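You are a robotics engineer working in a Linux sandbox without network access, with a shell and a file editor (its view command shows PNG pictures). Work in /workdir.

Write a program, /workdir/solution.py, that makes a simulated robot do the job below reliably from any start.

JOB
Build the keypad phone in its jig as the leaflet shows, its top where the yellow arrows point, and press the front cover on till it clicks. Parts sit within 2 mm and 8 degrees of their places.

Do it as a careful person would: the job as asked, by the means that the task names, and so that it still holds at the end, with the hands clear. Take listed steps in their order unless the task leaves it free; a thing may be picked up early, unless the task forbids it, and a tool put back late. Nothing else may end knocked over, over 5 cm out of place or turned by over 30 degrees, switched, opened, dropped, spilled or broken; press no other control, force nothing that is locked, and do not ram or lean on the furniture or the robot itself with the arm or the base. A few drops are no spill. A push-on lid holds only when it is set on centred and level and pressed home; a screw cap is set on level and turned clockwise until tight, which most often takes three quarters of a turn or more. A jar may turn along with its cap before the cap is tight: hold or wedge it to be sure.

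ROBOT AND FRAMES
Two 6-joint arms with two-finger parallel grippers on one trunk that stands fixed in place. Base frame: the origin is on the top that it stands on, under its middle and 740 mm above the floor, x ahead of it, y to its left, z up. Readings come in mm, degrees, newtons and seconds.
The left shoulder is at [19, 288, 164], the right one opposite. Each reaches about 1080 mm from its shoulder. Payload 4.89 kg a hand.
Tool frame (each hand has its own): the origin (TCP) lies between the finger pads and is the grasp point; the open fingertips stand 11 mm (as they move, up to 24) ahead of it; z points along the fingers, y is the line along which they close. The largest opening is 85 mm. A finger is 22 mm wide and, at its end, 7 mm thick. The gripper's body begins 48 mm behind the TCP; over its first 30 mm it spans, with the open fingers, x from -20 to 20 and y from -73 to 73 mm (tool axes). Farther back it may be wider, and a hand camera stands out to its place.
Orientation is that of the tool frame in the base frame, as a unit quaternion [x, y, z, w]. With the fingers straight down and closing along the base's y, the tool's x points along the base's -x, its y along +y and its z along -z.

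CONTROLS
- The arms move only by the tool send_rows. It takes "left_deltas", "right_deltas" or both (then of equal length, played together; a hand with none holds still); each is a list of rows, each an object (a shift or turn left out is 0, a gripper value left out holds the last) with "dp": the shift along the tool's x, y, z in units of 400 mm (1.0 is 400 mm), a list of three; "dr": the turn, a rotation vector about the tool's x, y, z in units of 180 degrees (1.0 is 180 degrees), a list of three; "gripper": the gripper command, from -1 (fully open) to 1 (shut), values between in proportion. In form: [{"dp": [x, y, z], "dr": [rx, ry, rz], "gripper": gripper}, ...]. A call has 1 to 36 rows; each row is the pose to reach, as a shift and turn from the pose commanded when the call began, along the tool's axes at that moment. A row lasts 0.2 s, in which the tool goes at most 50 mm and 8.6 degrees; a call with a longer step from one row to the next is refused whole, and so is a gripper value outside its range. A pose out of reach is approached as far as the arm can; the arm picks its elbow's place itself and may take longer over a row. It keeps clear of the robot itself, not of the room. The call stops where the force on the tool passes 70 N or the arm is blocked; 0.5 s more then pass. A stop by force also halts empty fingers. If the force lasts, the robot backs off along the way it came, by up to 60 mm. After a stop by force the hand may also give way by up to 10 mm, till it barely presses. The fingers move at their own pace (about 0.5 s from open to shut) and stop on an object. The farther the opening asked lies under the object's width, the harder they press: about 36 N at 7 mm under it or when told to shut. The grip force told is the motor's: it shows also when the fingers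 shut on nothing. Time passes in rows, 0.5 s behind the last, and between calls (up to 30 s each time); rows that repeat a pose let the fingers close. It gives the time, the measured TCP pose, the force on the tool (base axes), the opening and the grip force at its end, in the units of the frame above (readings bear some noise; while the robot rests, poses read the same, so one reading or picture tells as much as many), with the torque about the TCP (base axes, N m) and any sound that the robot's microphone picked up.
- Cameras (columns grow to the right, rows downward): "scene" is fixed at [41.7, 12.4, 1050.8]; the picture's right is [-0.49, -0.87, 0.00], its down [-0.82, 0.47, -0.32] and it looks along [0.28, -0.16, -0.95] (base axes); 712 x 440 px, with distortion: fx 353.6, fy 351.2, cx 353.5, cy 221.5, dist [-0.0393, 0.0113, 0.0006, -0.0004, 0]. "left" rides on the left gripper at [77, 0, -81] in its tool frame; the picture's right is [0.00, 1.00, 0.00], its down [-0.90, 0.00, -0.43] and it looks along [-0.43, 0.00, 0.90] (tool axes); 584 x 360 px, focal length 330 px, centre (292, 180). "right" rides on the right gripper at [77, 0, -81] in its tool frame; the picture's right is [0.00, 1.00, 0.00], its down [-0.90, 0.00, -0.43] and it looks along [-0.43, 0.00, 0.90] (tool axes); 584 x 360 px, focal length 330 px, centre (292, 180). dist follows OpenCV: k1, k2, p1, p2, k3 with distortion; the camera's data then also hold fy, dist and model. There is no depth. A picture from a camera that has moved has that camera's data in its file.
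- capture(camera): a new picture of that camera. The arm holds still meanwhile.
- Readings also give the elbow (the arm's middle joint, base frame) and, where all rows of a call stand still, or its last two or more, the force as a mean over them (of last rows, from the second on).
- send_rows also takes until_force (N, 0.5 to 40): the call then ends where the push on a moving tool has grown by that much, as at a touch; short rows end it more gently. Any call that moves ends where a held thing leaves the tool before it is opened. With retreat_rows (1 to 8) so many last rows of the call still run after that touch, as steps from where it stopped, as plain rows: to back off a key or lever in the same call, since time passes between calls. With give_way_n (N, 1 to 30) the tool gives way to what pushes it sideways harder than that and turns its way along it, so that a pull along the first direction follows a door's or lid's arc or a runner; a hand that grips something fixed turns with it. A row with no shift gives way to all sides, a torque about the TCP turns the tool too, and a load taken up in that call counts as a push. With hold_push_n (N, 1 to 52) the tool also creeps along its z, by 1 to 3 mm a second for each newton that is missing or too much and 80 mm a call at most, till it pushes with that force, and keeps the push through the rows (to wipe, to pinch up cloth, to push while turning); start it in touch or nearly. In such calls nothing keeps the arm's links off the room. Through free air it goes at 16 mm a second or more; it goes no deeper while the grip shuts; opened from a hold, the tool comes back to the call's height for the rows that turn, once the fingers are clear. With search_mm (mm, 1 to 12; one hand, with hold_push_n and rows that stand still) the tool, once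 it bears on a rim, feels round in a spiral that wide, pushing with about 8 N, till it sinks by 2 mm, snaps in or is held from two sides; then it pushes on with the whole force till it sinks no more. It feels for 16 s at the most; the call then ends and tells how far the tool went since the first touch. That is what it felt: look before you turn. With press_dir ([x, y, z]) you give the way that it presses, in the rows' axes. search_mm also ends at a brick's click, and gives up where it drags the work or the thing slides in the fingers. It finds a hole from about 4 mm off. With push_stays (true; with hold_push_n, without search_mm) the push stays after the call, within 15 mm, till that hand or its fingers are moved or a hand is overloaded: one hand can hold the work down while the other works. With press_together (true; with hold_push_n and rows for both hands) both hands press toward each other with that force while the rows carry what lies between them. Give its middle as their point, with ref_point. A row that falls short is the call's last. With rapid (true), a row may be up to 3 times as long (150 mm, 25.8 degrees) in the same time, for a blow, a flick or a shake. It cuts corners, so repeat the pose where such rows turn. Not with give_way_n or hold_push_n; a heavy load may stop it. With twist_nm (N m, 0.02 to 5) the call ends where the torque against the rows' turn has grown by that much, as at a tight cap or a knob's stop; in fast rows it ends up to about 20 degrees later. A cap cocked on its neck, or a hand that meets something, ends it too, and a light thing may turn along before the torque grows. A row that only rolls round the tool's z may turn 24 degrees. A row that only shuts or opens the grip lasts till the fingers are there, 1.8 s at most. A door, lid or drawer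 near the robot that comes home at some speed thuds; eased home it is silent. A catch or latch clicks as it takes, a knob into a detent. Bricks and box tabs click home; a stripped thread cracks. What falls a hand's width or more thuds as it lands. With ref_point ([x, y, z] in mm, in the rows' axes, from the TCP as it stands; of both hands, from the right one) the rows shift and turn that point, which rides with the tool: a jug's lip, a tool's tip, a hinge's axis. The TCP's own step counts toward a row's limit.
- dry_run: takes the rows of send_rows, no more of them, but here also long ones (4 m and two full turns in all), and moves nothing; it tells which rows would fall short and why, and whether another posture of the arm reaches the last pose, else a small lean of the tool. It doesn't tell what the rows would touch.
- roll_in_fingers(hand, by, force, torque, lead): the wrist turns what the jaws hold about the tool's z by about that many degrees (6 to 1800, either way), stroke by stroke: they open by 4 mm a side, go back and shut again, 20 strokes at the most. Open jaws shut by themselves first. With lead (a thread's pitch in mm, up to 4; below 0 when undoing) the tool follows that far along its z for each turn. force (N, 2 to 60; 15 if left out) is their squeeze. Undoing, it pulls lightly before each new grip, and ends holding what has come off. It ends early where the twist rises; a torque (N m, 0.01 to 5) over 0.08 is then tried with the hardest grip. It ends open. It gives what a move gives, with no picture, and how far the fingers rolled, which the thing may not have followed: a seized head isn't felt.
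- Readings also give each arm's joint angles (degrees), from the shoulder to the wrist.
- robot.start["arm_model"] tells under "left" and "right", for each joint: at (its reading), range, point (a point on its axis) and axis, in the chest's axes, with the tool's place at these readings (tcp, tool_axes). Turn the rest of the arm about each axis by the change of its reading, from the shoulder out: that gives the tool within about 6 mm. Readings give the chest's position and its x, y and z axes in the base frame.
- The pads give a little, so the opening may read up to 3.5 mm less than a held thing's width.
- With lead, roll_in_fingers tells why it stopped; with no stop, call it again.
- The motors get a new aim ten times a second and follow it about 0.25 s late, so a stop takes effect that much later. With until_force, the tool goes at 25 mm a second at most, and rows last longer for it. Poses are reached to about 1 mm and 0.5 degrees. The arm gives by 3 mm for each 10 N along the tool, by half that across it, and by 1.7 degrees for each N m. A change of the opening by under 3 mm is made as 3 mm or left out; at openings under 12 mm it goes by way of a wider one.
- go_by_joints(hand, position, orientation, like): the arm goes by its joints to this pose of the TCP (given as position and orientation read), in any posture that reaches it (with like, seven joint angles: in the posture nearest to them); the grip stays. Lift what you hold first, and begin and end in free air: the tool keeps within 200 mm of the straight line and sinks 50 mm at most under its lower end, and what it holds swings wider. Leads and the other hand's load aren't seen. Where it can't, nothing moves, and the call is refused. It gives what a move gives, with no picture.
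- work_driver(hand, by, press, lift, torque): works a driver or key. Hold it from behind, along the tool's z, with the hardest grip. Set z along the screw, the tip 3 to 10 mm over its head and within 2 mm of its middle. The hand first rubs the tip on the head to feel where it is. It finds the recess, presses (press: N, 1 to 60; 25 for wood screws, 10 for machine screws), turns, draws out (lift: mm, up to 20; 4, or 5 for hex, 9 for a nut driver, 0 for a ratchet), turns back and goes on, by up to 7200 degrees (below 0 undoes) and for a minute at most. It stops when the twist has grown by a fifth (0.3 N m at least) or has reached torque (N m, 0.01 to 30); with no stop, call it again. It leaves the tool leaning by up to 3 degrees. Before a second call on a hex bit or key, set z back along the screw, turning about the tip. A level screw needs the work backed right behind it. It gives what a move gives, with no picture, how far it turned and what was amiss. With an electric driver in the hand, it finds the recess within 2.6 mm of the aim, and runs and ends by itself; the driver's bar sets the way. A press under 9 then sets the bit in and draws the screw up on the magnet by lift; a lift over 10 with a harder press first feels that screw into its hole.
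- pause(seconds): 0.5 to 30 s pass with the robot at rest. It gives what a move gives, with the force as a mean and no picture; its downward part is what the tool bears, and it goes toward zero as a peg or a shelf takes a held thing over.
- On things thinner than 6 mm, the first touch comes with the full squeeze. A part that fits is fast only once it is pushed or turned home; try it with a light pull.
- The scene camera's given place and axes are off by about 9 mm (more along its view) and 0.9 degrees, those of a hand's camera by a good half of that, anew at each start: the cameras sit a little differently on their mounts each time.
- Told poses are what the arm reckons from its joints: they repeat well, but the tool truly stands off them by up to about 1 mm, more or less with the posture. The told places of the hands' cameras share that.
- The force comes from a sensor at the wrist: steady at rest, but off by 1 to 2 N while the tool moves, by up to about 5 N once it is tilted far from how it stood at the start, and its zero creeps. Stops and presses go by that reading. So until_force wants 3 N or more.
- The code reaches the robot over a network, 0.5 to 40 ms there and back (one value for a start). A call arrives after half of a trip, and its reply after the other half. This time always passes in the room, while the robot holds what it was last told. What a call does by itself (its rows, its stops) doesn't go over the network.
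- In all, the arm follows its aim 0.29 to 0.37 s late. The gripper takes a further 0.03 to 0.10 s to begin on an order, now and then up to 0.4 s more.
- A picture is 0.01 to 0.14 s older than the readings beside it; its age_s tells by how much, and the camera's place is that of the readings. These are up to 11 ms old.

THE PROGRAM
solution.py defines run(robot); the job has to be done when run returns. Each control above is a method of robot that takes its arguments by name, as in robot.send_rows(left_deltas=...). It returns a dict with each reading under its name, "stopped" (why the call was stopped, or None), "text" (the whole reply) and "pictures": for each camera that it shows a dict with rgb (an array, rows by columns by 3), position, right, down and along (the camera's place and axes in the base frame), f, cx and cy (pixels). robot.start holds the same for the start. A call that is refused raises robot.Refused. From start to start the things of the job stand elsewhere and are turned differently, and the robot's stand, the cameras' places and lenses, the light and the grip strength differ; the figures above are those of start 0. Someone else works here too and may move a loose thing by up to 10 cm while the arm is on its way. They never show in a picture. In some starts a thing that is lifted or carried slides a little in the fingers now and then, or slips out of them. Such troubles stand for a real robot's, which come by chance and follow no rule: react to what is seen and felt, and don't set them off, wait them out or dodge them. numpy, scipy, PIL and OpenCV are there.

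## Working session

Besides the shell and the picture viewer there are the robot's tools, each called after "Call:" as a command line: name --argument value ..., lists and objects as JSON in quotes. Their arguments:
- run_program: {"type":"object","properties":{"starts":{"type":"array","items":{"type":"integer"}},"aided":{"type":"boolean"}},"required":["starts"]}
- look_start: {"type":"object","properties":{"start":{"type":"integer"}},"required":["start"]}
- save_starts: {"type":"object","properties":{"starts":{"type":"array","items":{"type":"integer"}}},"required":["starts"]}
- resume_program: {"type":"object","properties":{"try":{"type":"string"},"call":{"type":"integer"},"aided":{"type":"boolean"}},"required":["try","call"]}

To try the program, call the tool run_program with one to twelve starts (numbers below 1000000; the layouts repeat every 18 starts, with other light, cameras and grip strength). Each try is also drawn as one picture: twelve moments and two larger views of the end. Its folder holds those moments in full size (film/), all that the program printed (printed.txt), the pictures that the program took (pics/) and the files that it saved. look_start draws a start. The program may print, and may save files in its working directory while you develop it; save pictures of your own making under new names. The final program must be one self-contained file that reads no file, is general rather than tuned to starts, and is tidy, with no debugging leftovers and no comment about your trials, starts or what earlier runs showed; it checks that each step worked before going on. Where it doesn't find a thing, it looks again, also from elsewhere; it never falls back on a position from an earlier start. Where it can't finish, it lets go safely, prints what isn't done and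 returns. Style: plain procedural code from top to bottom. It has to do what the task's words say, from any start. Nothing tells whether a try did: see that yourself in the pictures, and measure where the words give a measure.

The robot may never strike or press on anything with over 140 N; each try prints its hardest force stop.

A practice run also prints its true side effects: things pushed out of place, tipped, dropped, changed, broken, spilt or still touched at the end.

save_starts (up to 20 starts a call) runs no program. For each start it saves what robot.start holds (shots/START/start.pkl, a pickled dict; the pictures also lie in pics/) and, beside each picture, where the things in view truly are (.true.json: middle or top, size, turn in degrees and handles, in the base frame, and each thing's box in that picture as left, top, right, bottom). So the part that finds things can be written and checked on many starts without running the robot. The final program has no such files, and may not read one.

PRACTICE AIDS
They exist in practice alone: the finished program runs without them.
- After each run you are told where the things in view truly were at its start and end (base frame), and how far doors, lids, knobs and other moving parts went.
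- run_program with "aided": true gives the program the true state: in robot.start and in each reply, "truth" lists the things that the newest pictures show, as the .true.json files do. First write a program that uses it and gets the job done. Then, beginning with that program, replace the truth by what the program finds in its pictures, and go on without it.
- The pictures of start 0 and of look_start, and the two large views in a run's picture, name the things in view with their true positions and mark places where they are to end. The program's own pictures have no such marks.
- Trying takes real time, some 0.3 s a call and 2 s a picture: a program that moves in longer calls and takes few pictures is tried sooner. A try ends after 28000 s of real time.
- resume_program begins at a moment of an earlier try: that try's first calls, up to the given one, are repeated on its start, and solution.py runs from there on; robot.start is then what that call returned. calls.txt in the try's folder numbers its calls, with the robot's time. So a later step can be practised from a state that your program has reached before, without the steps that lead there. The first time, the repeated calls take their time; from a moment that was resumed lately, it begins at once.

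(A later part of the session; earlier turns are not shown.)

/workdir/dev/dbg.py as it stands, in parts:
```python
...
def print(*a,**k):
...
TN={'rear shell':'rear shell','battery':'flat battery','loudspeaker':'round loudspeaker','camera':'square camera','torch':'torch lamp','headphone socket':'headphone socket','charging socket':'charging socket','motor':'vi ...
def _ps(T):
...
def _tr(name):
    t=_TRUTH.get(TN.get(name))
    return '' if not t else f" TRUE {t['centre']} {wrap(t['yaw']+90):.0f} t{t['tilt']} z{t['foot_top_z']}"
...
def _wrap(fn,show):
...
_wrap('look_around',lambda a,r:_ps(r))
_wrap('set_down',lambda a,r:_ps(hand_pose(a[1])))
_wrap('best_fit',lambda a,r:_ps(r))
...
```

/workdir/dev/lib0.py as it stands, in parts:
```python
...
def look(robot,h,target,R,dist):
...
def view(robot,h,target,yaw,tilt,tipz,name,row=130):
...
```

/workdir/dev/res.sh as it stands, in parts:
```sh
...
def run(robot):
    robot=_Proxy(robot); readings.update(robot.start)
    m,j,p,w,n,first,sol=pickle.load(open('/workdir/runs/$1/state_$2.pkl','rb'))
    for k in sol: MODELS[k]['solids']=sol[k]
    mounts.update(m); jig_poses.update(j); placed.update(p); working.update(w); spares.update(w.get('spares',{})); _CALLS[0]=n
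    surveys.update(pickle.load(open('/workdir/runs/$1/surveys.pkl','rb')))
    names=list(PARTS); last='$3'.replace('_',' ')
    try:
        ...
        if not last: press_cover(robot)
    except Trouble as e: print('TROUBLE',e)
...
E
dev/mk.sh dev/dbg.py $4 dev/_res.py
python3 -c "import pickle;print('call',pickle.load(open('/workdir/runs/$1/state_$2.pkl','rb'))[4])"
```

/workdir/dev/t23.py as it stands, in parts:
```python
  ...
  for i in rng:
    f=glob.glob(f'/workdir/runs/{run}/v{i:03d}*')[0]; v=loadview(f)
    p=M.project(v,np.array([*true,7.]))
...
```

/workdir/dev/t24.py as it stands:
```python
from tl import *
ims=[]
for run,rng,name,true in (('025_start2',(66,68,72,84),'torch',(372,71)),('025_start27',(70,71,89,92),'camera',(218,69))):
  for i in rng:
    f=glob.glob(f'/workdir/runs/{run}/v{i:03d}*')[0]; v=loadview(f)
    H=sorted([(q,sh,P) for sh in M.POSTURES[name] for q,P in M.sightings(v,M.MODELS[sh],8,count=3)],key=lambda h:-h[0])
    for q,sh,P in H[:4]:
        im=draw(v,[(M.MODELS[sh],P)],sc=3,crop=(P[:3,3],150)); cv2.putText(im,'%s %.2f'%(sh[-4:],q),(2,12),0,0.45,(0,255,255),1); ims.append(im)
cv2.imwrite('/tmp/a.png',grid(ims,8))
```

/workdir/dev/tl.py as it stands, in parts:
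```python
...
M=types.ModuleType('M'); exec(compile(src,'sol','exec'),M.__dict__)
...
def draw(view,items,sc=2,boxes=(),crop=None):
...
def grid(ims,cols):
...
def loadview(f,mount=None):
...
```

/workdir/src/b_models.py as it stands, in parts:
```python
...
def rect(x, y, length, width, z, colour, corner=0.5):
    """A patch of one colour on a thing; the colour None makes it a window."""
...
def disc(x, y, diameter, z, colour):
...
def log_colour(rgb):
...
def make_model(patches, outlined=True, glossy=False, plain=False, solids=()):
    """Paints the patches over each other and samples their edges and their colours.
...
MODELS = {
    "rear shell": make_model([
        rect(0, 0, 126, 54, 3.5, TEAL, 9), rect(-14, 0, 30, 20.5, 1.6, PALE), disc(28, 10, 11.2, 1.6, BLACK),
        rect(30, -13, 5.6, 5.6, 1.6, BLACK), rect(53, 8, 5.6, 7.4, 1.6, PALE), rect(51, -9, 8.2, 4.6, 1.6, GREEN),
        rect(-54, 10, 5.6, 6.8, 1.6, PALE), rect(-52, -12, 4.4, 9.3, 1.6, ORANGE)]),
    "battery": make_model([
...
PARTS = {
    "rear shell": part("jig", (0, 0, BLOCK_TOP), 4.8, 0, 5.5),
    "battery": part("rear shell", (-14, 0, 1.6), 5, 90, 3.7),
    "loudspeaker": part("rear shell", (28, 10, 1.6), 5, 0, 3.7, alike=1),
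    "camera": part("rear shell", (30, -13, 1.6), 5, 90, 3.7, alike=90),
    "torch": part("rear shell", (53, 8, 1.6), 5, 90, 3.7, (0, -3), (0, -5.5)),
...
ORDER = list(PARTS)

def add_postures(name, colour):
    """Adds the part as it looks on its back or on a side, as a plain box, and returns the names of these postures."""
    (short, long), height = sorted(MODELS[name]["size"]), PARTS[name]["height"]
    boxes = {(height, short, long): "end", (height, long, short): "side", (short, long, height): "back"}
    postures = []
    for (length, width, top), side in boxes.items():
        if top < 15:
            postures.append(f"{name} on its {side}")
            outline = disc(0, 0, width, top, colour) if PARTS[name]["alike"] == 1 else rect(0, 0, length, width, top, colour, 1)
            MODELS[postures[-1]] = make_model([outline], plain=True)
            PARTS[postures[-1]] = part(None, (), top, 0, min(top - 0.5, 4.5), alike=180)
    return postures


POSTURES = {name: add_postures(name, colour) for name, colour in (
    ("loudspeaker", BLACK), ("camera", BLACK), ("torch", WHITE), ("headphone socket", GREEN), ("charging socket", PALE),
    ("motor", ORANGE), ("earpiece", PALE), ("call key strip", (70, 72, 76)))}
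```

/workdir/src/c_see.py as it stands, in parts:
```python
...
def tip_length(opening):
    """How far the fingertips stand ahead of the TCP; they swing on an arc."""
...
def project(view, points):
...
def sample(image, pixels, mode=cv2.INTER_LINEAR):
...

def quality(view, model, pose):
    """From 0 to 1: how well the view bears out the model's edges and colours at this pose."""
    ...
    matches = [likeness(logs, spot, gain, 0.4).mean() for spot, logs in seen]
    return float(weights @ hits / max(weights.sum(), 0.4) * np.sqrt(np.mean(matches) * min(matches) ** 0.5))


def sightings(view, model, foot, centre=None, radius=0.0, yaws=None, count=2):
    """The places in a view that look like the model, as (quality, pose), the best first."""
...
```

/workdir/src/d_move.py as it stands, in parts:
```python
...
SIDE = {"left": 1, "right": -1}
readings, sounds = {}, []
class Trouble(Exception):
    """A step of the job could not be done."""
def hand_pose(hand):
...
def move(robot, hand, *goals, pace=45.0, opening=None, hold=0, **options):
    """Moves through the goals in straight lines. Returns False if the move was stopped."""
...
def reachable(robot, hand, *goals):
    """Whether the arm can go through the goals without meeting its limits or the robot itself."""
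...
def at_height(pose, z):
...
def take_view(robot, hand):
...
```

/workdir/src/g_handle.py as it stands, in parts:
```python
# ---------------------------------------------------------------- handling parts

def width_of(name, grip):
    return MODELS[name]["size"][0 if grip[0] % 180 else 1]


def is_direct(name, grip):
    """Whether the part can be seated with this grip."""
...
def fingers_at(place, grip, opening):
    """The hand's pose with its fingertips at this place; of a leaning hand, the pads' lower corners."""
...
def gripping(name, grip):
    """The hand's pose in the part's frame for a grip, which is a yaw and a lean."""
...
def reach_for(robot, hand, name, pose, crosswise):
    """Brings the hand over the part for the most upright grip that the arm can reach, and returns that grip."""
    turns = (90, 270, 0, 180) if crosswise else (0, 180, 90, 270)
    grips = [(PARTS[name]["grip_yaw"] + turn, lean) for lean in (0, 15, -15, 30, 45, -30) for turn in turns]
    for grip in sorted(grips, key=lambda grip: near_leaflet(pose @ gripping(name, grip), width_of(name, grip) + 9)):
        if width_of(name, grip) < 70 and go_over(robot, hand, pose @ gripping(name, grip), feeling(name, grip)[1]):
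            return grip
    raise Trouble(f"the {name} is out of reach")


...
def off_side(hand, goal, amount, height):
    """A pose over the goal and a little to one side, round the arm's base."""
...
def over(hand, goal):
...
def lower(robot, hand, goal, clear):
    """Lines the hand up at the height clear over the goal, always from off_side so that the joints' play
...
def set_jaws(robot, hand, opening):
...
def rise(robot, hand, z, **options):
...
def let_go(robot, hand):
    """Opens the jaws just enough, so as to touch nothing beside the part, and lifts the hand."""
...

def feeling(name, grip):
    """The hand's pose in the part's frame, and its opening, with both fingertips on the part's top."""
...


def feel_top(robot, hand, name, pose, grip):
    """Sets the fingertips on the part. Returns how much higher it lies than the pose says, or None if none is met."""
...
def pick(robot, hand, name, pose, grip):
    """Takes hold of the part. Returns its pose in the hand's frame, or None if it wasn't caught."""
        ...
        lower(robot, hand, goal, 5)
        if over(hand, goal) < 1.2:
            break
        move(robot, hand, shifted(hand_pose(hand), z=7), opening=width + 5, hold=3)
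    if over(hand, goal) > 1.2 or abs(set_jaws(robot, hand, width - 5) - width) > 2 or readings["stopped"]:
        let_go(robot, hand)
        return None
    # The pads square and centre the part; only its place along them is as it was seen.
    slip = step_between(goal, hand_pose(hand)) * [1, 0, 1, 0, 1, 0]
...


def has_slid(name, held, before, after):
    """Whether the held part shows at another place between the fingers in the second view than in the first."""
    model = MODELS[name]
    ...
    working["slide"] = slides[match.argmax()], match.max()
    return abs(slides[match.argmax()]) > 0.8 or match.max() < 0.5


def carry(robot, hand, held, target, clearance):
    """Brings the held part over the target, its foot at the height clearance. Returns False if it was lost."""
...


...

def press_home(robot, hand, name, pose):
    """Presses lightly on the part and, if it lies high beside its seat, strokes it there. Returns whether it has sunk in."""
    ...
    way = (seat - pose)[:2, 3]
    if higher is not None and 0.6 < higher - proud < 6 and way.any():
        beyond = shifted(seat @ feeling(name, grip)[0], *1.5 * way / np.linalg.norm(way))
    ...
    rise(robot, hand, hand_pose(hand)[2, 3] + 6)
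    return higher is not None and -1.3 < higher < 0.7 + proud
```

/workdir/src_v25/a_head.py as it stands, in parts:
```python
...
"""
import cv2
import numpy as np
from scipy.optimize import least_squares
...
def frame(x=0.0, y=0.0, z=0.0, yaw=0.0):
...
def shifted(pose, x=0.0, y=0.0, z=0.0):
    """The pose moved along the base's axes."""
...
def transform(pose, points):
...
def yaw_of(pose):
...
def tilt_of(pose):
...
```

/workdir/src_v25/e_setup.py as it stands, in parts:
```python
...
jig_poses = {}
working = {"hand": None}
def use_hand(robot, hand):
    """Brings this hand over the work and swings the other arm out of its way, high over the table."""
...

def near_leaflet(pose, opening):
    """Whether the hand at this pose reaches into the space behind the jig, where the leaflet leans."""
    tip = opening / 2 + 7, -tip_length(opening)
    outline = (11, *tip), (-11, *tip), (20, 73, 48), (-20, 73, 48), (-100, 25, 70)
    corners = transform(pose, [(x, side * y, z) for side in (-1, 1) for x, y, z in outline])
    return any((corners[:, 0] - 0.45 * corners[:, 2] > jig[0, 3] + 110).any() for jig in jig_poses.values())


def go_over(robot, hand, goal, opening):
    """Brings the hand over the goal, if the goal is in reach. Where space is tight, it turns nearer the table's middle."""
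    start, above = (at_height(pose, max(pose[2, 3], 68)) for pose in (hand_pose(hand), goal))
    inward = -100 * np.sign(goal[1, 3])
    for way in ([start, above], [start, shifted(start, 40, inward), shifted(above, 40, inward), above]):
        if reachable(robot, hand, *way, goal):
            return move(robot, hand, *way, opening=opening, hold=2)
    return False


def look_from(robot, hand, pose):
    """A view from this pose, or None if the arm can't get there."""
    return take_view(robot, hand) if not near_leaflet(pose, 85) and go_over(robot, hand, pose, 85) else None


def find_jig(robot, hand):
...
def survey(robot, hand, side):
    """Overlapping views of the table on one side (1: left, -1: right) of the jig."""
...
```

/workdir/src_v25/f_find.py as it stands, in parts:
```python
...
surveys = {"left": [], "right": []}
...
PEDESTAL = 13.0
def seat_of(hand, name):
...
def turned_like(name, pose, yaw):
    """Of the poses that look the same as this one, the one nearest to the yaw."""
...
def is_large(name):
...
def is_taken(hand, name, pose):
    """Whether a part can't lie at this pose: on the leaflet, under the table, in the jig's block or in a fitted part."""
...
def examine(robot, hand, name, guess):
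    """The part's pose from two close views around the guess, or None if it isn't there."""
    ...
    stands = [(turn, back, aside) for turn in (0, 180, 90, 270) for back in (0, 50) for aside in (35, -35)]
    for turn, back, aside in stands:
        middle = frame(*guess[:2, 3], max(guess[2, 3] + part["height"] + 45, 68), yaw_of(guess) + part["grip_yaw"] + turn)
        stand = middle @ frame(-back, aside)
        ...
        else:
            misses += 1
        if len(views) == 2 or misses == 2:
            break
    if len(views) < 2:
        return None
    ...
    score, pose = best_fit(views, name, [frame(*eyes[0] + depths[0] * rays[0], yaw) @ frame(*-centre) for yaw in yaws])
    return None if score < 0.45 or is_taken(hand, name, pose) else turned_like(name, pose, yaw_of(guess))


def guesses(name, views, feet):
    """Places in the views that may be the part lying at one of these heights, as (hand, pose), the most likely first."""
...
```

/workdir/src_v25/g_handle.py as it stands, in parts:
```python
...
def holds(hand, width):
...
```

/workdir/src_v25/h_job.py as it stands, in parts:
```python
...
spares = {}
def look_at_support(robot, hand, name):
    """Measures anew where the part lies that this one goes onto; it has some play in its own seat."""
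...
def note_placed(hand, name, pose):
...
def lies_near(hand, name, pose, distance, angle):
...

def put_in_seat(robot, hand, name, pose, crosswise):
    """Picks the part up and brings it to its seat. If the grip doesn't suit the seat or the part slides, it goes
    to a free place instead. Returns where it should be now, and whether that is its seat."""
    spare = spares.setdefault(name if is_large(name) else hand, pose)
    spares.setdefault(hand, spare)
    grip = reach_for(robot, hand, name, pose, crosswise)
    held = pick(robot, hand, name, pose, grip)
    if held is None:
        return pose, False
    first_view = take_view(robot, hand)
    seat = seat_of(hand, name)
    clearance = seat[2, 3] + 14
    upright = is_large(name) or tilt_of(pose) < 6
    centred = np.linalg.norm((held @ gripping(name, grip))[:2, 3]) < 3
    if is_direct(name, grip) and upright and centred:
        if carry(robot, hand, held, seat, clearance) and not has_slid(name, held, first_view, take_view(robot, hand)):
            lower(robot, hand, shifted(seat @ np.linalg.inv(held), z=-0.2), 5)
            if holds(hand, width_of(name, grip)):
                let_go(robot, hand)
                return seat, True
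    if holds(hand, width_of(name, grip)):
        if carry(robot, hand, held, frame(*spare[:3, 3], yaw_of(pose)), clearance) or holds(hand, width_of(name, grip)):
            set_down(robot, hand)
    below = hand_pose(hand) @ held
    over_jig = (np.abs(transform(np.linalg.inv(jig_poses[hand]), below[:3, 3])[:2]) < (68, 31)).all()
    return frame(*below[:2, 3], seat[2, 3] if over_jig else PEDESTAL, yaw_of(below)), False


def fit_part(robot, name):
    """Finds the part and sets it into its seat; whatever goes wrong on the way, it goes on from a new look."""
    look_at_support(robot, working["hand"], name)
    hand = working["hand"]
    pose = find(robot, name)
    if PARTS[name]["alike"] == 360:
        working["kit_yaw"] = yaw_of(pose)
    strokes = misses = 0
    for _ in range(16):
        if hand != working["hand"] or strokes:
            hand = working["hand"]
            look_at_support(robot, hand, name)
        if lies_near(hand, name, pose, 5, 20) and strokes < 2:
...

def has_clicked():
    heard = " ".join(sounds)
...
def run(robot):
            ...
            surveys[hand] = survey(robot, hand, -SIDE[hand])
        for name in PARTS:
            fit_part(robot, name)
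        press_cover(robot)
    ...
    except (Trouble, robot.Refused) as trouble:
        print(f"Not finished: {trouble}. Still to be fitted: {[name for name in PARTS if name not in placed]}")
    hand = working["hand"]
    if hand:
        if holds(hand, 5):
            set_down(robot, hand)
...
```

View /tmp/a.png

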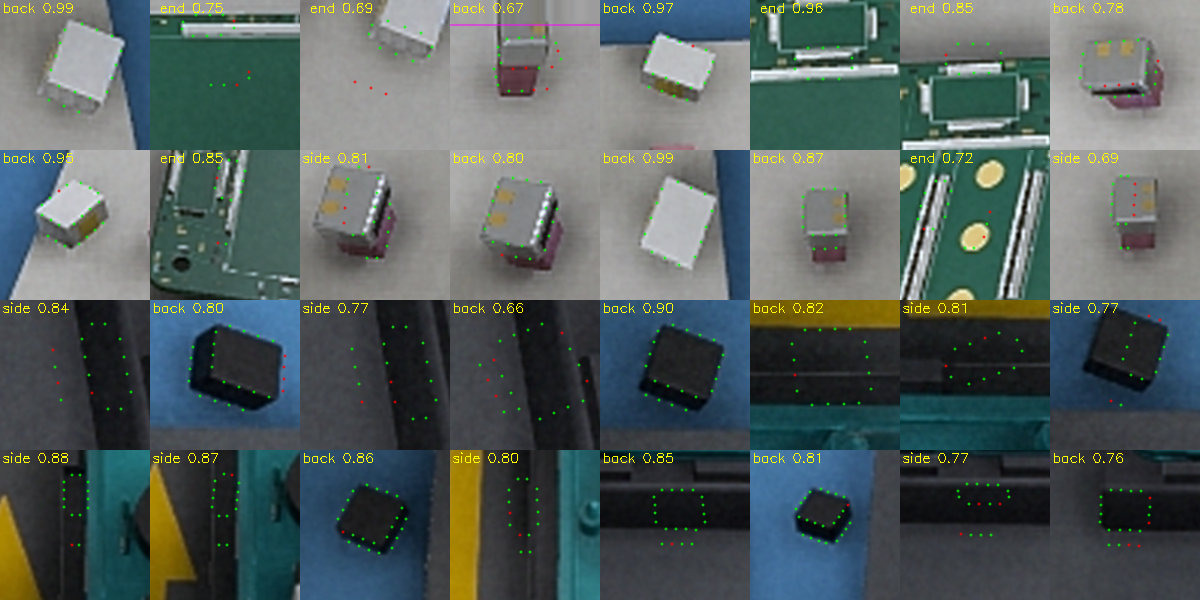

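```bash
cd /workdir && python3 - <<'E'
def sub(f,a,b):
    s=open('src/'+f).read(); assert s.count(a)==1,(f,a,s.count(a)); open('src/'+f,'w').write(s.replace(a,b))
sub('c_see.py','''def quality(view, model, pose):''','''def stands_out(view, model, pose):
    """From 0 to 1: whether a plain box shows an even face that differs from its surroundings all round."""
    image = cv2.blur(view["rgb"], (3, 3))
    face, rim = (log_colour(sample(image, project(view, transform(pose, places))[None])[0])
                 for places in (model["face"], model["points"] + 1.5 * model["normals"]))
    face, rim = (np.linalg.norm(logs - np.median(face, axis=0), axis=1) for logs in (face, rim))
    limit = max(0.13, 2 * np.percentile(face, 90))
    return (rim > limit).reshape(2, -1).any(0).mean() ** 3 * (face < 0.2).mean() ** 3


def quality(view, model, pose):''')
sub('c_see.py','''    return float(weights @ hits / max(weights.sum(), 0.4) * np.sqrt(np.mean(matches) * min(matches) ** 0.5))
''','''    score = weights @ hits / max(weights.sum(), 0.4) * np.sqrt(np.mean(matches) * min(matches) ** 0.5)
    return float(score * stands_out(view, model, pose) if model["plain"] else score)
''')
E
cd dev; python3 t23.py; python3 t24.py
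```

```text
025_start2 66 z67 [166 188] 1  end 0.00 0.00 0.00 | side 0.35* 0.00 0.00 | back 0.99* 0.08 0.00 0.3s
025_start2 67 z68 [317 186] 1  end 0.75 0.03 0.00 | side 0.60* 0.06 0.01 | back 0.90* 0.06 0.00 0.3s
025_start2 68 z95 [234 207] 1  end 0.00 0.00 0.00 | side 0.38 0.28* 0.08 | back 0.97* 0.26 0.01 0.4s
025_start2 69 z95 [337 205] 1  end 0.51 0.00 0.00 | side 0.20 0.07 0.00 | back 0.98* 0.02 0.01 0.4s
025_start2 70 z95 [247 166] 1  end 0.64 0.00 0.00 | side 0.14 0.12 0.08 | back 0.99* 0.10 0.01 0.4s
025_start2 71 z75 [252 331] 1  end 0.80 0.00 0.00 | side 0.65 0.61* 0.31 | back 0.99* 0.07 0.06 0.4s
025_start2 72 z75 [365 332] 1  end 0.54 0.00 0.00 | side 0.66 0.52 0.00 | back 0.94* 0.05* 0.04 0.4s
025_start2 74 z68 [167 186] 1  end 0.02 0.00 0.00 | side 0.38* 0.03 0.02 | back 0.97* 0.11 0.00 0.3s
025_start2 75 z68 [315 187] 1  end 0.03 0.00 0.00 | side 0.03 0.00 0.00 | back 0.94* 0.03 0.00 0.3s
025_start2 81 z105 [250 222] 1  end 0.04 0.00 0.00 | side 0.03 0.02 0.00 | back 0.94* 0.38 0.12 0.4s
025_start2 82 z105 [ 45 223] 1  end 0.22 0.01 0.00 | side 0.52* 0.29 0.00 | back 0.99* 0.06 0.00 0.4s
025_start2 84 z105 [249  54] 1  end 0.11 0.01 0.00 | side 0.40 0.11 0.07 | back 0.99* 0.21 0.14 0.4s
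025_start27 70 z68 [ 30 173] 1 side 0.84 0.77 0.00 | back 0.59* 0.00 0.00 0.2s
025_start27 71 z68 [184 174] 1 side 0.33* 0.06 0.01 | back 0.73* 0.02 0.02 0.2s
025_start27 72 z95 [216 290] 1 side 0.62 0.59 0.25 | back 0.64* 0.01 0.00 0.3s
025_start27 73 z95 [309 292] 1 side 0.60 0.02 0.00 | back 0.57* 0.05 0.00 0.2s
025_start27 74 z95 [132 153] 1 side 0.10 0.07 0.00 | back 0.62* 0.01 0.00 0.2s
025_start27 77 z105 [343  57] 1 side 0.39 0.34* 0.33* | back 0.84* 0.06 0.01 0.3s
025_start27 78 z105 [79 59] 1 side 0.78* 0.41 0.31 | back 0.68* 0.00 0.00 0.3s
025_start27 89 z96 [359 172] 1 side 0.13 0.09 0.03 | back 0.65* 0.00 0.00 0.3s
025_start27 90 z95 [472 173] 1 side 0.53 0.50 0.33 | back 0.76* 0.03 0.01 0.3s
025_start27 91 z96 [281  40] 1 side 0.02 0.02 0.01 | back 0.84* 0.00 0.00 0.3s
025_start27 92 z95 [344 317] 1 side 0.69 0.39 0.31 | back 0.27 0.26 0.25 0.2s
025_start27 93 z95 [432 317] 0 side 0.65 0.15 0.01 | back 0.24 0.14 0.06 0.2s
025_start27 94 z95 [523  42] 1 side 0.45 0.14 0.03 | back 0.76* 0.10 0.00 0.2s
```

```bash
cd /workdir/dev && cat > t24.py <<'E'
from tl import *
ims=[]
for run,rng,name,true in (('025_start2',(67,70,71,72),'torch',(372,71)),('025_start27',(70,72,73,78,90,92),'camera',(218,69))):
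  for i in rng:
    f=glob.glob(f'/workdir/runs/{run}/v{i:03d}*')[0]; v=loadview(f)
    H=sorted([(q,sh,P) for sh in M.POSTURES[name] for q,P in M.sightings(v,M.MODELS[sh],8,count=3)],key=lambda h:-h[0])
    for q,sh,P in H[:3]:
        if q<0.5: continue
        m=M.MODELS[sh]
        image = cv2.blur(v["rgb"], (3, 3))
        face, rim = (M.log_colour(M.sample(image, M.project(v, M.transform(P, places))[None])[0]) for places in (m["face"], m["points"] + 1.5 * m["normals"]))
        face, rim = (np.linalg.norm(logs - np.median(face, axis=0), axis=1) for logs in (face, rim))
        print(i,sh,'%.2f'%q,P[:2,3],np.percentile(face,[50,90,100]),np.percentile(rim.reshape(2,-1).max(0),[0,10,25,50]))
        im=draw(v,[(M.MODELS[sh],P)],sc=3,crop=(P[:3,3],150)); cv2.putText(im,'%s %.2f'%(sh[-4:],q),(2,12),0,0.45,(0,255,255),1); ims.append(im)
cv2.imwrite('/tmp/a.png',grid(ims,8))
E
python3 t24.py
```

```text
67 torch on its back 0.90 [371.72  69.05] [0.02 0.04 0.09] [0.47 0.5  0.59 0.65]
67 torch on its end 0.75 [347.7  162.64] [0.02 0.08 0.14] [0.31 0.44 0.47 0.5 ]
67 torch on its side 0.60 [370.65  67.64] [0.02 0.04 0.11] [0.42 0.44 0.54 0.62]
70 torch on its back 0.99 [370.95  69.55] [0.01 0.03 0.09] [0.46 0.5  0.58 0.62]
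70 torch on its end 0.64 [366.38  59.48] [0.04 0.11 0.3 ] [0.26 0.27 0.3  0.33]
71 torch on its back 0.99 [371.25  74.66] [0.01 0.04 0.18] [0.27 0.28 0.35 0.95]
71 torch on its end 0.80 [344.87 174.61] [0.05 0.1  0.14] [0.58 0.61 0.64 1.05]
71 torch on its side 0.65 [369.12  80.22] [0.01 0.05 0.3 ] [0.43 0.74 0.81 1.17]
72 torch on its back 0.94 [369.57  74.5 ] [0.01 0.04 0.21] [0.21 0.39 0.73 1.11]
72 torch on its side 0.66 [365.68  79.67] [0.02 0.04 0.21] [0.42 0.58 0.68 1.2 ]
72 torch on its end 0.54 [343.89 174.49] [0.01 0.03 0.05] [0.06 0.33 0.43 0.7 ]
70 camera on its side 0.84 [152.36  19.98] [0.05 0.11 0.16] [0.87 0.87 0.93 1.04]
70 camera on its side 0.77 [152.4   10.16] [0.06 0.12 0.18] [0.71 0.83 0.89 0.99]
70 camera on its back 0.59 [211.87  65.5 ] [0.04 0.17 0.74] [0.65 1.02 1.1  1.34]
72 camera on its back 0.64 [210.83  71.34] [0.05 0.2  0.6 ] [0.57 0.61 0.87 1.14]
72 camera on its side 0.62 [153.3   22.48] [0.06 0.1  0.15] [0.16 0.29 0.58 0.69]
72 camera on its side 0.59 [158.92  32.12] [0.05 0.09 0.19] [0.08 0.29 0.58 0.7 ]
73 camera on its side 0.60 [191.19  29.25] [0.04 0.08 0.11] [0.14 0.2  0.31 0.37]
73 camera on its back 0.57 [210.78  68.54] [0.05 0.36 0.75] [0.77 0.81 1.1  1.3 ]
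78 camera on its side 0.78 [212.16  66.57] [0.05 0.12 0.24] [0.58 0.62 0.63 0.83]
78 camera on its back 0.68 [213.38  68.38] [0.04 0.16 0.68] [0.5  0.58 0.8  1.  ]
90 camera on its back 0.76 [213.96  64.16] [0.04 0.13 0.58] [0.74 0.91 0.96 1.05]
90 camera on its side 0.53 [237.26  16.09] [0.05 0.41 0.49] [1.39 1.44 1.61 2.41]
92 camera on its side 0.69 [157.61   0.42] [0.11 0.17 0.21] [0.95 0.97 0.98 1.01]
```

View /tmp/a.png

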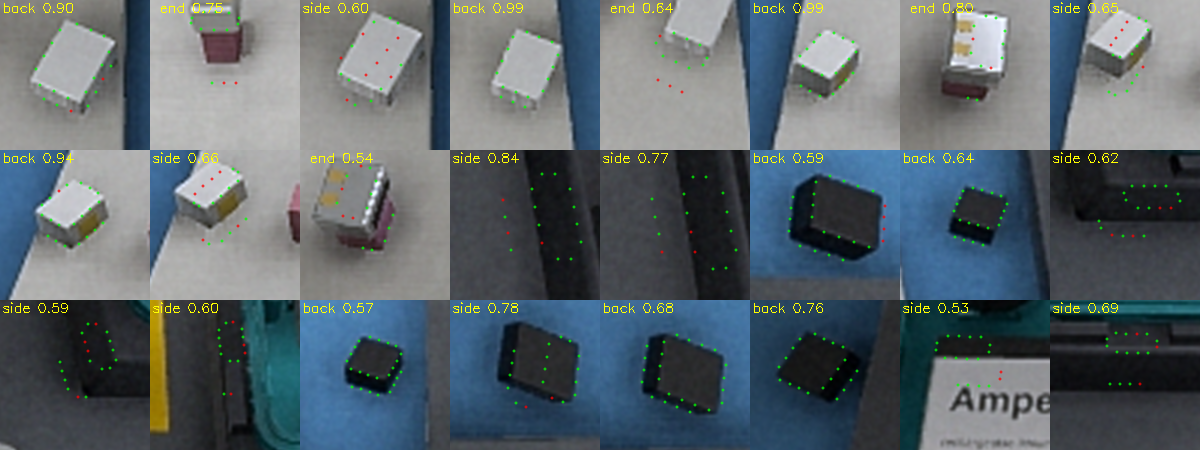

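```bash
cd /workdir && python3 - <<'E'
def sub(f,a,b):
    s=open('src/'+f).read(); assert s.count(a)==1,(f,a,s.count(a)); open('src/'+f,'w').write(s.replace(a,b))
sub('c_see.py','''    image = cv2.blur(view["rgb"], (3, 3))
    face, rim = (log_colour(sample(image, project(view, transform(pose, places))[None])[0])
                 for places in (model["face"], model["points"] + 1.5 * model["normals"]))
    face, rim = (np.linalg.norm(logs - np.median(face, axis=0), axis=1) for logs in (face, rim))
    limit = max(0.13, 2 * np.percentile(face, 90))
    return (rim > limit).reshape(2, -1).any(0).mean() ** 3 * (face < 0.2).mean() ** 3
''','''    image, rim = cv2.blur(view["rgb"], (3, 3)), (model["points"] + 1.3 * model["normals"])[model["points"][:, 2] > 0]
    face, rim = (log_colour(sample(image, project(view, transform(pose, places))[None])[0])
                 for places in (model["face"] * [0.85, 0.85, 1], rim))
    face, rim = (np.linalg.norm(logs - np.median(face, axis=0), axis=1) for logs in (face, rim))
    return ((rim > max(0.12, 1.5 * np.percentile(face, 90))).mean() * (face < 0.22).mean()) ** 3
''')
E
cd dev; python3 t23.py
```

```text
025_start2 66 z67 [166 188] 1  end 0.01 0.00 0.00 | side 0.18* 0.01 0.00 | back 0.99* 0.06 0.02 0.3s
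025_start2 67 z68 [317 186] 1  end 0.55 0.02 0.01 | side 0.18* 0.03 0.03 | back 0.90* 0.01 0.01 0.3s
025_start2 68 z95 [234 207] 1  end 0.01 0.00 0.00 | side 0.28 0.20* 0.08 | back 0.97* 0.14 0.01 0.4s
025_start2 69 z95 [337 205] 1  end 0.69 0.00 0.00 | side 0.21 0.18 0.12 | back 0.98* 0.04 0.02 0.4s
025_start2 70 z95 [247 166] 1  end 0.35 0.00 0.00 | side 0.15 0.02 0.01 | back 0.99* 0.34 0.05 0.4s
025_start2 71 z75 [252 331] 1  end 0.80 0.00 0.00 | side 0.58 0.20* 0.20 | back 0.99* 0.16 0.02 0.4s
025_start2 72 z75 [365 332] 1  end 0.54 0.01 0.00 | side 0.43 0.20 0.01 | back 0.95* 0.05* 0.05 0.4s
025_start2 74 z68 [167 186] 1  end 0.00 0.00 0.00 | side 0.20* 0.01 0.00 | back 0.97* 0.06 0.00 0.3s
025_start2 75 z68 [315 187] 1  end 0.02 0.00 0.00 | side 0.02 0.01 0.00 | back 0.94* 0.02 0.01 0.3s
025_start2 81 z105 [250 222] 1  end 0.03 0.00 0.00 | side 0.25 0.07 0.00 | back 0.94* 0.31 0.13 0.4s
025_start2 82 z105 [ 45 223] 1  end 0.19 0.02 0.01 | side 0.31 0.16* 0.02 | back 0.99* 0.06 0.01 0.4s
025_start2 84 z105 [249  54] 1  end 0.05 0.04 0.00 | side 0.20 0.06 0.04 | back 0.99* 0.39 0.09 0.4s
025_start27 70 z68 [ 30 173] 1 side 0.25 0.23 0.00 | back 0.80* 0.00 0.00 0.2s
025_start27 71 z68 [184 174] 1 side 0.23* 0.07 0.02 | back 0.90* 0.05 0.04 0.2s
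025_start27 72 z95 [216 290] 1 side 0.34 0.32 0.09 | back 0.87* 0.01 0.00 0.3s
025_start27 73 z95 [309 292] 1 side 0.78 0.03 0.00 | back 0.81* 0.12 0.07 0.2s
025_start27 74 z95 [132 153] 1 side 0.24 0.12 0.00 | back 0.86* 0.02 0.01 0.3s
025_start27 77 z105 [343  57] 1 side 0.28* 0.26* 0.15 | back 0.92* 0.00 0.00 0.3s
025_start27 78 z105 [79 59] 1 side 0.25* 0.22 0.13 | back 0.91* 0.00 0.00 0.3s
025_start27 89 z96 [359 172] 1 side 0.37 0.37 0.28 | back 0.86* 0.04 0.00 0.3s
025_start27 90 z95 [472 173] 1 side 0.41 0.39 0.27 | back 0.91* 0.03 0.02 0.3s
025_start27 91 z96 [281  40] 1 side 0.07 0.04 0.04 | back 0.94* 0.01 0.01 0.3s
025_start27 92 z95 [344 317] 1 side 0.31 0.23 0.03 | back 0.70 0.25 0.09 0.3s
025_start27 93 z95 [432 317] 0 side 0.51 0.30 0.02 | back 0.27 0.13 0.10 0.3s
025_start27 94 z95 [523  42] 1 side 0.44 0.23 0.07 | back 0.88* 0.04 0.00 0.3s
```

```bash
cd /workdir && python3 - <<'E'
def sub(f,a,b):
    s=open('src/'+f).read(); assert s.count(a)==1,(f,a,s.count(a)); open('src/'+f,'w').write(s.replace(a,b))
def cut(f,a,b,new):
    s=open('src/'+f).read(); i=s.index(a); j=s.index(b,i) if b else len(s); open('src/'+f,'w').write(s[:i]+new+s[j:])

cut('b_models.py','def add_postures','POSTURES = ','''def add_postures(name, colour):
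    """Adds the part as it lies on its back, side or end, a plain box, and returns the names of these postures."""
    (short, long), height = sorted(MODELS[name]["size"]), PARTS[name]["height"]
    boxes = {(height, short, long): "end", (height, long, short): "side", (short, long, height): "back"}
    postures = {f"{name} on its {side}": box for box, side in boxes.items() if box[2] < 15}
    for posture, (length, width, top) in postures.items():
        is_round = PARTS[name]["alike"] == 1
        outline = disc(0, 0, width, top, colour) if is_round else rect(0, 0, length, width, top, colour, 1)
        MODELS[posture] = make_model([outline], plain=True)
        PARTS[posture] = {**PARTS[name], "height": top, "grip_yaw": 0, "depth": min(top - 1, 4.5),
                          "grip_at": (0, 0), "feel_at": (0, 0), "alike": 1 if is_round else 180}
    return list(postures)


''')

cut('e_setup.py','def near_leaflet','def look_from','''def near_leaflet(pose, opening):
    """Whether the hand or wrist at this pose reaches into the space behind the jig, where the leaflet leans."""
    tip, body = (opening / 2 + 7, -tip_length(opening)), (50 + 0.27 * opening, 48)
    outline = (11, *tip), (-11, *tip), (20, *body), (-20, *body), (-100, 25, 70), (60, 60, 330), (-60, 60, 330)
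    corners = transform(pose, [(x, side * y, z) for side in (-1, 1) for x, y, z in outline])
    return any(x - 0.45 * z > 110 and abs(y) < 380 for jig in jig_poses.values() for x, y, z in corners - jig[:3, 3])


def go_over(robot, hand, goal, opening):
    """Brings the hand over the goal, if the goal is in reach with some room to spare. Where space is tight, it
    turns nearer the table's middle. It doesn't work far out on its own side, where its elbow would swing back."""
    if hand in jig_poses and SIDE[hand] * (goal - jig_poses[hand])[1, 3] > 200:
        return False
    start, above = (at_height(pose, max(pose[2, 3], 68)) for pose in (hand_pose(hand), goal))
    around = [shifted(goal, x, y) for x in (-8, 8) for y in (-8, 8)]
    inward = -100 * np.sign(goal[1, 3])
    for way in ([start, above], [start, shifted(start, 40, inward), shifted(above, 40, inward), above]):
        if reachable(robot, hand, *way, goal, *around):
            return move(robot, hand, *way, opening=opening, hold=2)
    return False


''')

sub('f_find.py','''        else:
            misses += 1
''','''        else:
            misses += 1
            stands.sort(key=lambda other: other[0] == turn)
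''')
sub('f_find.py','''    for turn, back, aside in stands:
''','''    while stands and len(views) < 2 and misses < 2:
        turn, back, aside = stands.pop(0)
''')
sub('f_find.py','''        if len(views) == 2 or misses == 2:
            break
''','')
sub('f_find.py','''    return None if score < 0.45 or is_taken(hand, name, pose) else turned_like(name, pose, yaw_of(guess))
''','''    if score < (0.65 if model["plain"] else 0.45) or is_taken(hand, name, pose):
        return None
    return turned_like(name, pose, yaw_of(guess))
''')
cut('f_find.py','def guesses',None,'''def guesses(shapes, views, feet):
    """Places in the views that may be one of the shapes at one of these heights, as (shape, hand, pose), the best first."""
    hits = []
    for view, shape, foot in product(views, shapes, feet):
        for score, pose in sightings(view, MODELS[shape], foot, count=4 if MODELS[shape]["plain"] else 2):
            if pose[0, 3] < jig_poses[view["hand"]][0, 3] + 150 and score > 0.3:
                hits.append((score, shape, view["hand"], frame(*pose[:3, 3], yaw_of(pose))))
                if score > 0.8 and not MODELS[shape]["plain"]:
                    yield hits[-1][1:]
    for hit in sorted(hits, key=lambda hit: -hit[0]):
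        yield hit[1:]


def follow_up(robot, shapes, views, feet):
    """Examines the likeliest places in the views. Returns a shape and its pose as the working hand sees it, or None."""
    tried = []
    for shape, hand, guess in guesses(shapes, views, feet):
        if len(tried) < 3 and all(other != shape or np.linalg.norm(guess[:2, 3] - place) > 15 for other, place in tried):
            tried.append((shape, guess[:2, 3]))
            use_hand(robot, hand)
            pose = examine(robot, hand, shape, turned_like(shape, guess, working["kit_yaw"]))
            if pose is not None:
                return shape, pose
    return None


def identify(robot, name, views, feet):
    """Looks for the part in the views, upright or else in another posture."""
    return follow_up(robot, [name], views, feet) or follow_up(robot, POSTURES.get(name, []), views, feet)


def look_around(robot, name, place):
    """Searches near a place, at any height."""
    hand = working["hand"]
    stands = [frame(*place[:2], 95, yaw) @ frame(0, aside) for yaw, aside in ((0, 30), (0, -30), (-SIDE[hand] * 90, 0))]
    views = [look_from(robot, hand, stand) for stand in stands]
    return identify(robot, name, [view for view in views if view], (3, PEDESTAL, 25))


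def find(robot, name, last_pose=None):
    """The part's shape and pose as the working hand sees it. It is sought near its last pose, in the old
    surveys, in new ones and at last around the jig."""
    hands = sorted(SIDE, key=lambda hand: hand != working["hand"])
    found = last_pose is not None and look_around(robot, name, last_pose[:3, 3])
    found = found or follow_up(robot, [name], surveys[hands[0]] + surveys[hands[1]], [5 if name == "front cover" else PEDESTAL])
    for hand in hands:
        if not found:
            use_hand(robot, hand)
            surveys[hand] = survey(robot, hand, -SIDE[hand])
            found = identify(robot, name, surveys[hand], (3, PEDESTAL))
    for ahead in (0, -110, 70):
        found = found or look_around(robot, name, jig_poses[working["hand"]][:3, 3] + (ahead, 0, 0))
    if not found:
        raise Trouble(f"the {name} was not found")
    return found


''')
sub('a_head.py','import cv2\n','from itertools import product\n\nimport cv2\n')

sub('g_handle.py','''    grips = [(PARTS[name]["grip_yaw"] + turn, lean) for lean in (0, 15, -15, 30, 45, -30) for turn in turns]
    for grip in sorted(grips, key=lambda grip: near_leaflet(pose @ gripping(name, grip), width_of(name, grip) + 9)):
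        if width_of(name, grip) < 70 and go_over(robot, hand, pose @ gripping(name, grip), feeling(name, grip)[1]):
''','''    grips = [(PARTS[name]["grip_yaw"] + turn, lean) for lean in (0, 15, -15, 30, 45, -30) for turn in turns]
    grips = [grip for grip in grips if width_of(name, grip) < 70]
    for grip in sorted(grips, key=lambda grip: near_leaflet(pose @ gripping(name, grip), width_of(name, grip) + 9)):
        if go_over(robot, hand, pose @ gripping(name, grip), feeling(name, grip)[1]):
''')
sub('g_handle.py','''def feeling(name, grip):''','''def grasp(robot, hand, width):
    """Shuts the jaws in two steps, so as not to kick a light part away. Lets go unless they meet this width."""
    set_jaws(robot, hand, width + 1.5)
    caught = abs(set_jaws(robot, hand, width - 5) - width) < 2 and not readings["stopped"]
    if not caught:
        let_go(robot, hand)
    return caught


def feeling(name, grip):''')
sub('g_handle.py','''        if over(hand, goal) < 1.2:
            break
        move(robot, hand, shifted(hand_pose(hand), z=7), opening=width + 5, hold=3)
    if over(hand, goal) > 1.2 or abs(set_jaws(robot, hand, width - 5) - width) > 2 or readings["stopped"]:
        let_go(robot, hand)
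        return None
''','''        if over(hand, goal) < 1.7:
            break
        move(robot, hand, shifted(hand_pose(hand), z=7), opening=width + 5, hold=3)
    if over(hand, goal) > 1.7 or not grasp(robot, hand, width):
        return None
''')
sub('g_handle.py','return abs(slides[match.argmax()]) > 0.8 or match.max() < 0.5','return abs(slides[match.argmax()]) > 2.5 or match.max() < 0.5')
sub('g_handle.py','"""Whether the held part shows at another place between the fingers in the second view than in the first."""','"""Whether the held part has moved so far in the fingers, between two views, that it would miss its seat."""')
cut('g_handle.py','def carry','def press_home','''def carry(robot, hand, name, held, target):
    """Brings the held part over the target, high enough to clear the phone. Returns False if it was lost."""
    above = off_side(hand, at_height(target, seat_of(hand, name)[2, 3] + 14) @ np.linalg.inv(held), 2.4, 0)
    return rise(robot, hand, above[2, 3], pace=12) and move(robot, hand, above, pace=25, hold=2)


def set_down(robot, hand):
    """Lowers what the hand holds till it rests on something, and lets go."""
    move(robot, hand, at_height(hand_pose(hand), 15), pace=2, until_force=5)
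    let_go(robot, hand)


def put_aside(robot, hand, name, held, place):
    """Sets the part down at a free place, if the hand still has it. Returns where it should lie now."""
    if holds(hand, 6):
        carry(robot, hand, name, held, frame(*place[:3, 3], yaw_of(hand_pose(hand) @ held)))
    if holds(hand, 6):
        set_down(robot, hand)
    below = hand_pose(hand) @ held
    over_jig = (np.abs(transform(np.linalg.inv(jig_poses[hand]), below[:3, 3])[:2]) < (68, 31)).all()
    return frame(*below[:2, 3], seat_of(hand, name)[2, 3] if over_jig else PEDESTAL, yaw_of(below))


def tip_over(robot, hand, pose, size, place):
    """Takes a box in a corner of the pads and leans the hand outward till the box drops onto its front face,
    at the place. Returns its new pose, or None if it wasn't caught."""
    length, width, height = size
    lean = min(-1, STEEP - 7 - np.degrees(np.arctan2(length, height)))
    goal = pose @ fingers_at((length / 2 - 23, 0, 0.6), (0, lean), width - 1)
    if not go_over(robot, hand, goal, width + 9):
        return None
    lower(robot, hand, goal, height + 3)
    if not grasp(robot, hand, width):
        return None
    rise(robot, hand, hand_pose(hand)[2, 3] + 18, pace=6)
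    for yaw in (70, 80, 60, 90, 50, 100, 40, 110):
        pose = frame(*place, -SIDE[hand] * yaw)
        goal = pose @ fingers_at((-height / 2, 0, 0), (0, STEEP), width - 1)
        if not near_leaflet(goal, width) and reachable(robot, hand, shifted(goal, z=15), goal):
            move(robot, hand, shifted(goal, z=15), hold=2)
            break
    if not holds(hand, width):
        return None
    set_down(robot, hand)
    return pose


''')
sub('g_handle.py','# ---------------------------------------------------------------- handling parts\n','# ---------------------------------------------------------------- handling parts\n\nSTEEP = 73  # The hand can lean this far before the wrist comes near the table.\n\n')
sub('g_handle.py','def press_home(robot, hand, name, pose):','def press_home(robot, hand, name, pose, allowed):')
sub('g_handle.py','0.6 < higher - proud < 6','allowed < higher - proud < 6')
sub('g_handle.py','-1.3 < higher < 0.7 + proud','-1.3 < higher < proud + allowed')

cut('h_job.py','def put_in_seat','def has_clicked','''def put_in_seat(robot, hand, name, pose, crosswise):
    """Picks the part up and brings it to its seat. If the grip doesn't suit the seat or the part slides, it goes
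    to a free place instead. Returns where it should be now, and whether that is its seat."""
    spare = spares.setdefault(name if is_large(name) else hand, pose)
    spares.setdefault(hand, spare)
    grip = reach_for(robot, hand, name, pose, crosswise)
    held = pick(robot, hand, name, pose, grip)
    if held is None:
        return pose, False
    first_view, seat = take_view(robot, hand), seat_of(hand, name)
    upright = is_large(name) or tilt_of(pose) < 6
    centred = np.linalg.norm((held @ gripping(name, grip))[:2, 3]) < 3
    if is_direct(name, grip) and upright and centred:
        if carry(robot, hand, name, held, seat) and not has_slid(name, held, first_view, take_view(robot, hand)):
            lower(robot, hand, shifted(seat @ np.linalg.inv(held), z=-0.2), 5)
            if holds(hand, width_of(name, grip)):
                let_go(robot, hand)
                return seat, True
    return put_aside(robot, hand, name, held, spare), False


def turn_over(robot, name, posture, pose):
    """Takes one step toward setting a toppled part upright: to the shell's free pedestal, or there by quarter
    turns. Returns the shape and pose that it should have now."""
    hand, bench = working["hand"], spares["rear shell"]
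    bench_hand = "right" if bench[1, 3] > jig_poses[hand][1, 3] else "left"
    if np.linalg.norm((pose - bench)[:2, 3]) > 12:
        held = pick(robot, hand, posture, pose, reach_for(robot, hand, posture, pose, False))
        if held is not None:
            pose = put_aside(robot, hand, posture, held, bench)
            use_hand(robot, bench_hand)
        return posture, pose
    if hand != bench_hand:
        use_hand(robot, bench_hand)
        return posture, pose
    pose = turned_like(posture, pose, -SIDE[hand] * 70)
    higher = feel_top(robot, hand, posture, pose, (0, 0))
    if higher is None:
        return posture, pose
    pose, size = shifted(pose, z=higher), [*MODELS[posture]["size"], PARTS[posture]["height"]]
    place = *bench[:2, 3], pose[2, 3]
    for _ in range(2 if posture.endswith("back") else 1):
        if pose is not None:
            pose, size = tip_over(robot, hand, pose, size, place), size[::-1]
    return name, frame(*place)


def fit_part(robot, name):
    """Finds the part and sets it into its seat; whatever goes wrong on the way, it goes on from a new look."""
    look_at_support(robot, working["hand"], name)
    hand = working["hand"]
    shape, pose = find(robot, name)
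    if PARTS[shape]["alike"] == 360:
        working["kit_yaw"] = yaw_of(pose)
    strokes = misses = 0
    allowed = 0.5  # How much higher than reckoned it may feel; this grows as trying again changes nothing.
    for _ in range(24):
        if hand != working["hand"] or strokes:
            hand = working["hand"]
            look_at_support(robot, hand, name)
        if shape != name:
            sunk, (shape, guess) = False, turn_over(robot, name, shape, pose)
        elif lies_near(hand, name, pose, 5, 20) and strokes < 2:
            guess, sunk = seat_of(hand, name), press_home(robot, hand, name, pose, allowed)
            strokes, allowed = strokes + 1, allowed + 0.05
        else:
            guess, in_seat = put_in_seat(robot, hand, name, pose, misses % 2)
            sunk = in_seat and press_home(robot, hand, name, guess, allowed)
            strokes, misses = 0, misses + 1 if guess is pose else 0
        pose = examine(robot, working["hand"], shape, guess)
        if pose is None:
            shape, pose = find(robot, name, guess)
        elif sunk and lies_near(hand, name, pose, 1.9, 9):
            note_placed(hand, name, pose)
            return
    raise Trouble(f"the {name} could not be seated")


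''')
sub('h_job.py','for name in PARTS:\n            fit_part','for name in ORDER:\n            fit_part')
sub('h_job.py','for name in PARTS if name not in placed','for name in ORDER if name not in placed')
sub('h_job.py','if holds(hand, 5):','if holds(hand, 6):')
s=open('dev/dbg.py').read()
s=s.replace("t=_TRUTH.get(TN.get(name))","t=_TRUTH.get(TN.get(name.split(' on its')[0]))")
s=s.replace("_wrap('set_down'","_wrap('tip_over',lambda a,r:_ps(r))\n_wrap('turn_over',lambda a,r:_ps(r))\n_wrap('set_down'")
open('dev/dbg.py','w').write(s)
s=open('dev/res.sh').read().replace('names=list(PARTS)','names=ORDER'); open('dev/res.sh','w').write(s)
E
dev/mk.sh dev/dbg.py; cat dev/t18.py
```

```text
1258 solution.py
# examine offline: pairs of views -> error vs truth
from t11 import *
import sys
for name in [n.replace('_',' ') for n in sys.argv[2:]] or list(M.MODELS):
    model=M.MODELS[name]; out=[];Q=[]
    for run in sorted(glob.glob(sys.argv[1])):
        for tag in('examine',):
            fs=sorted(glob.glob(f"{run}/v*_{tag}-{name.replace(' ','_')}.pkl"))
            for a,b in zip(fs,fs[1:]):
                if int(b.split('/v')[1][:3])!=int(a.split('/v')[1][:3])+1: continue
                vs=[loadview(a),loadview(b)]; g,t=true_pose(vs[0],name)
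                if g is None or t['tilt']>0 or np.linalg.norm((vs[0]['pose']-vs[1]['pose'])[:3,3])<40: continue
                hs=[M.sightings(v,model,g[2,3],g[:3,3],25) for v in vs]
                if not all(hs): out.append('none'); continue
                p=M.refine(vs,model,hs[0][0][1],M.LEVEL,(6,4,2.5,1.5)); d=M.step_between(g,M.turned_like(name,p,M.yaw_of(g)))
                q=np.mean([M.quality(v,model,p) for v in vs]); Q.append([*d[[0,1,2,5]],q,min(h[0][0] for h in hs)])
    Q=np.array(Q); print(f'{name:17s}',len(Q),out,'mean',Q.mean(0),'sd',Q.std(0)[:4],'minq',Q.min(0)[4:],'maxyaw %.0f'%abs(Q[:,3]).max())
```

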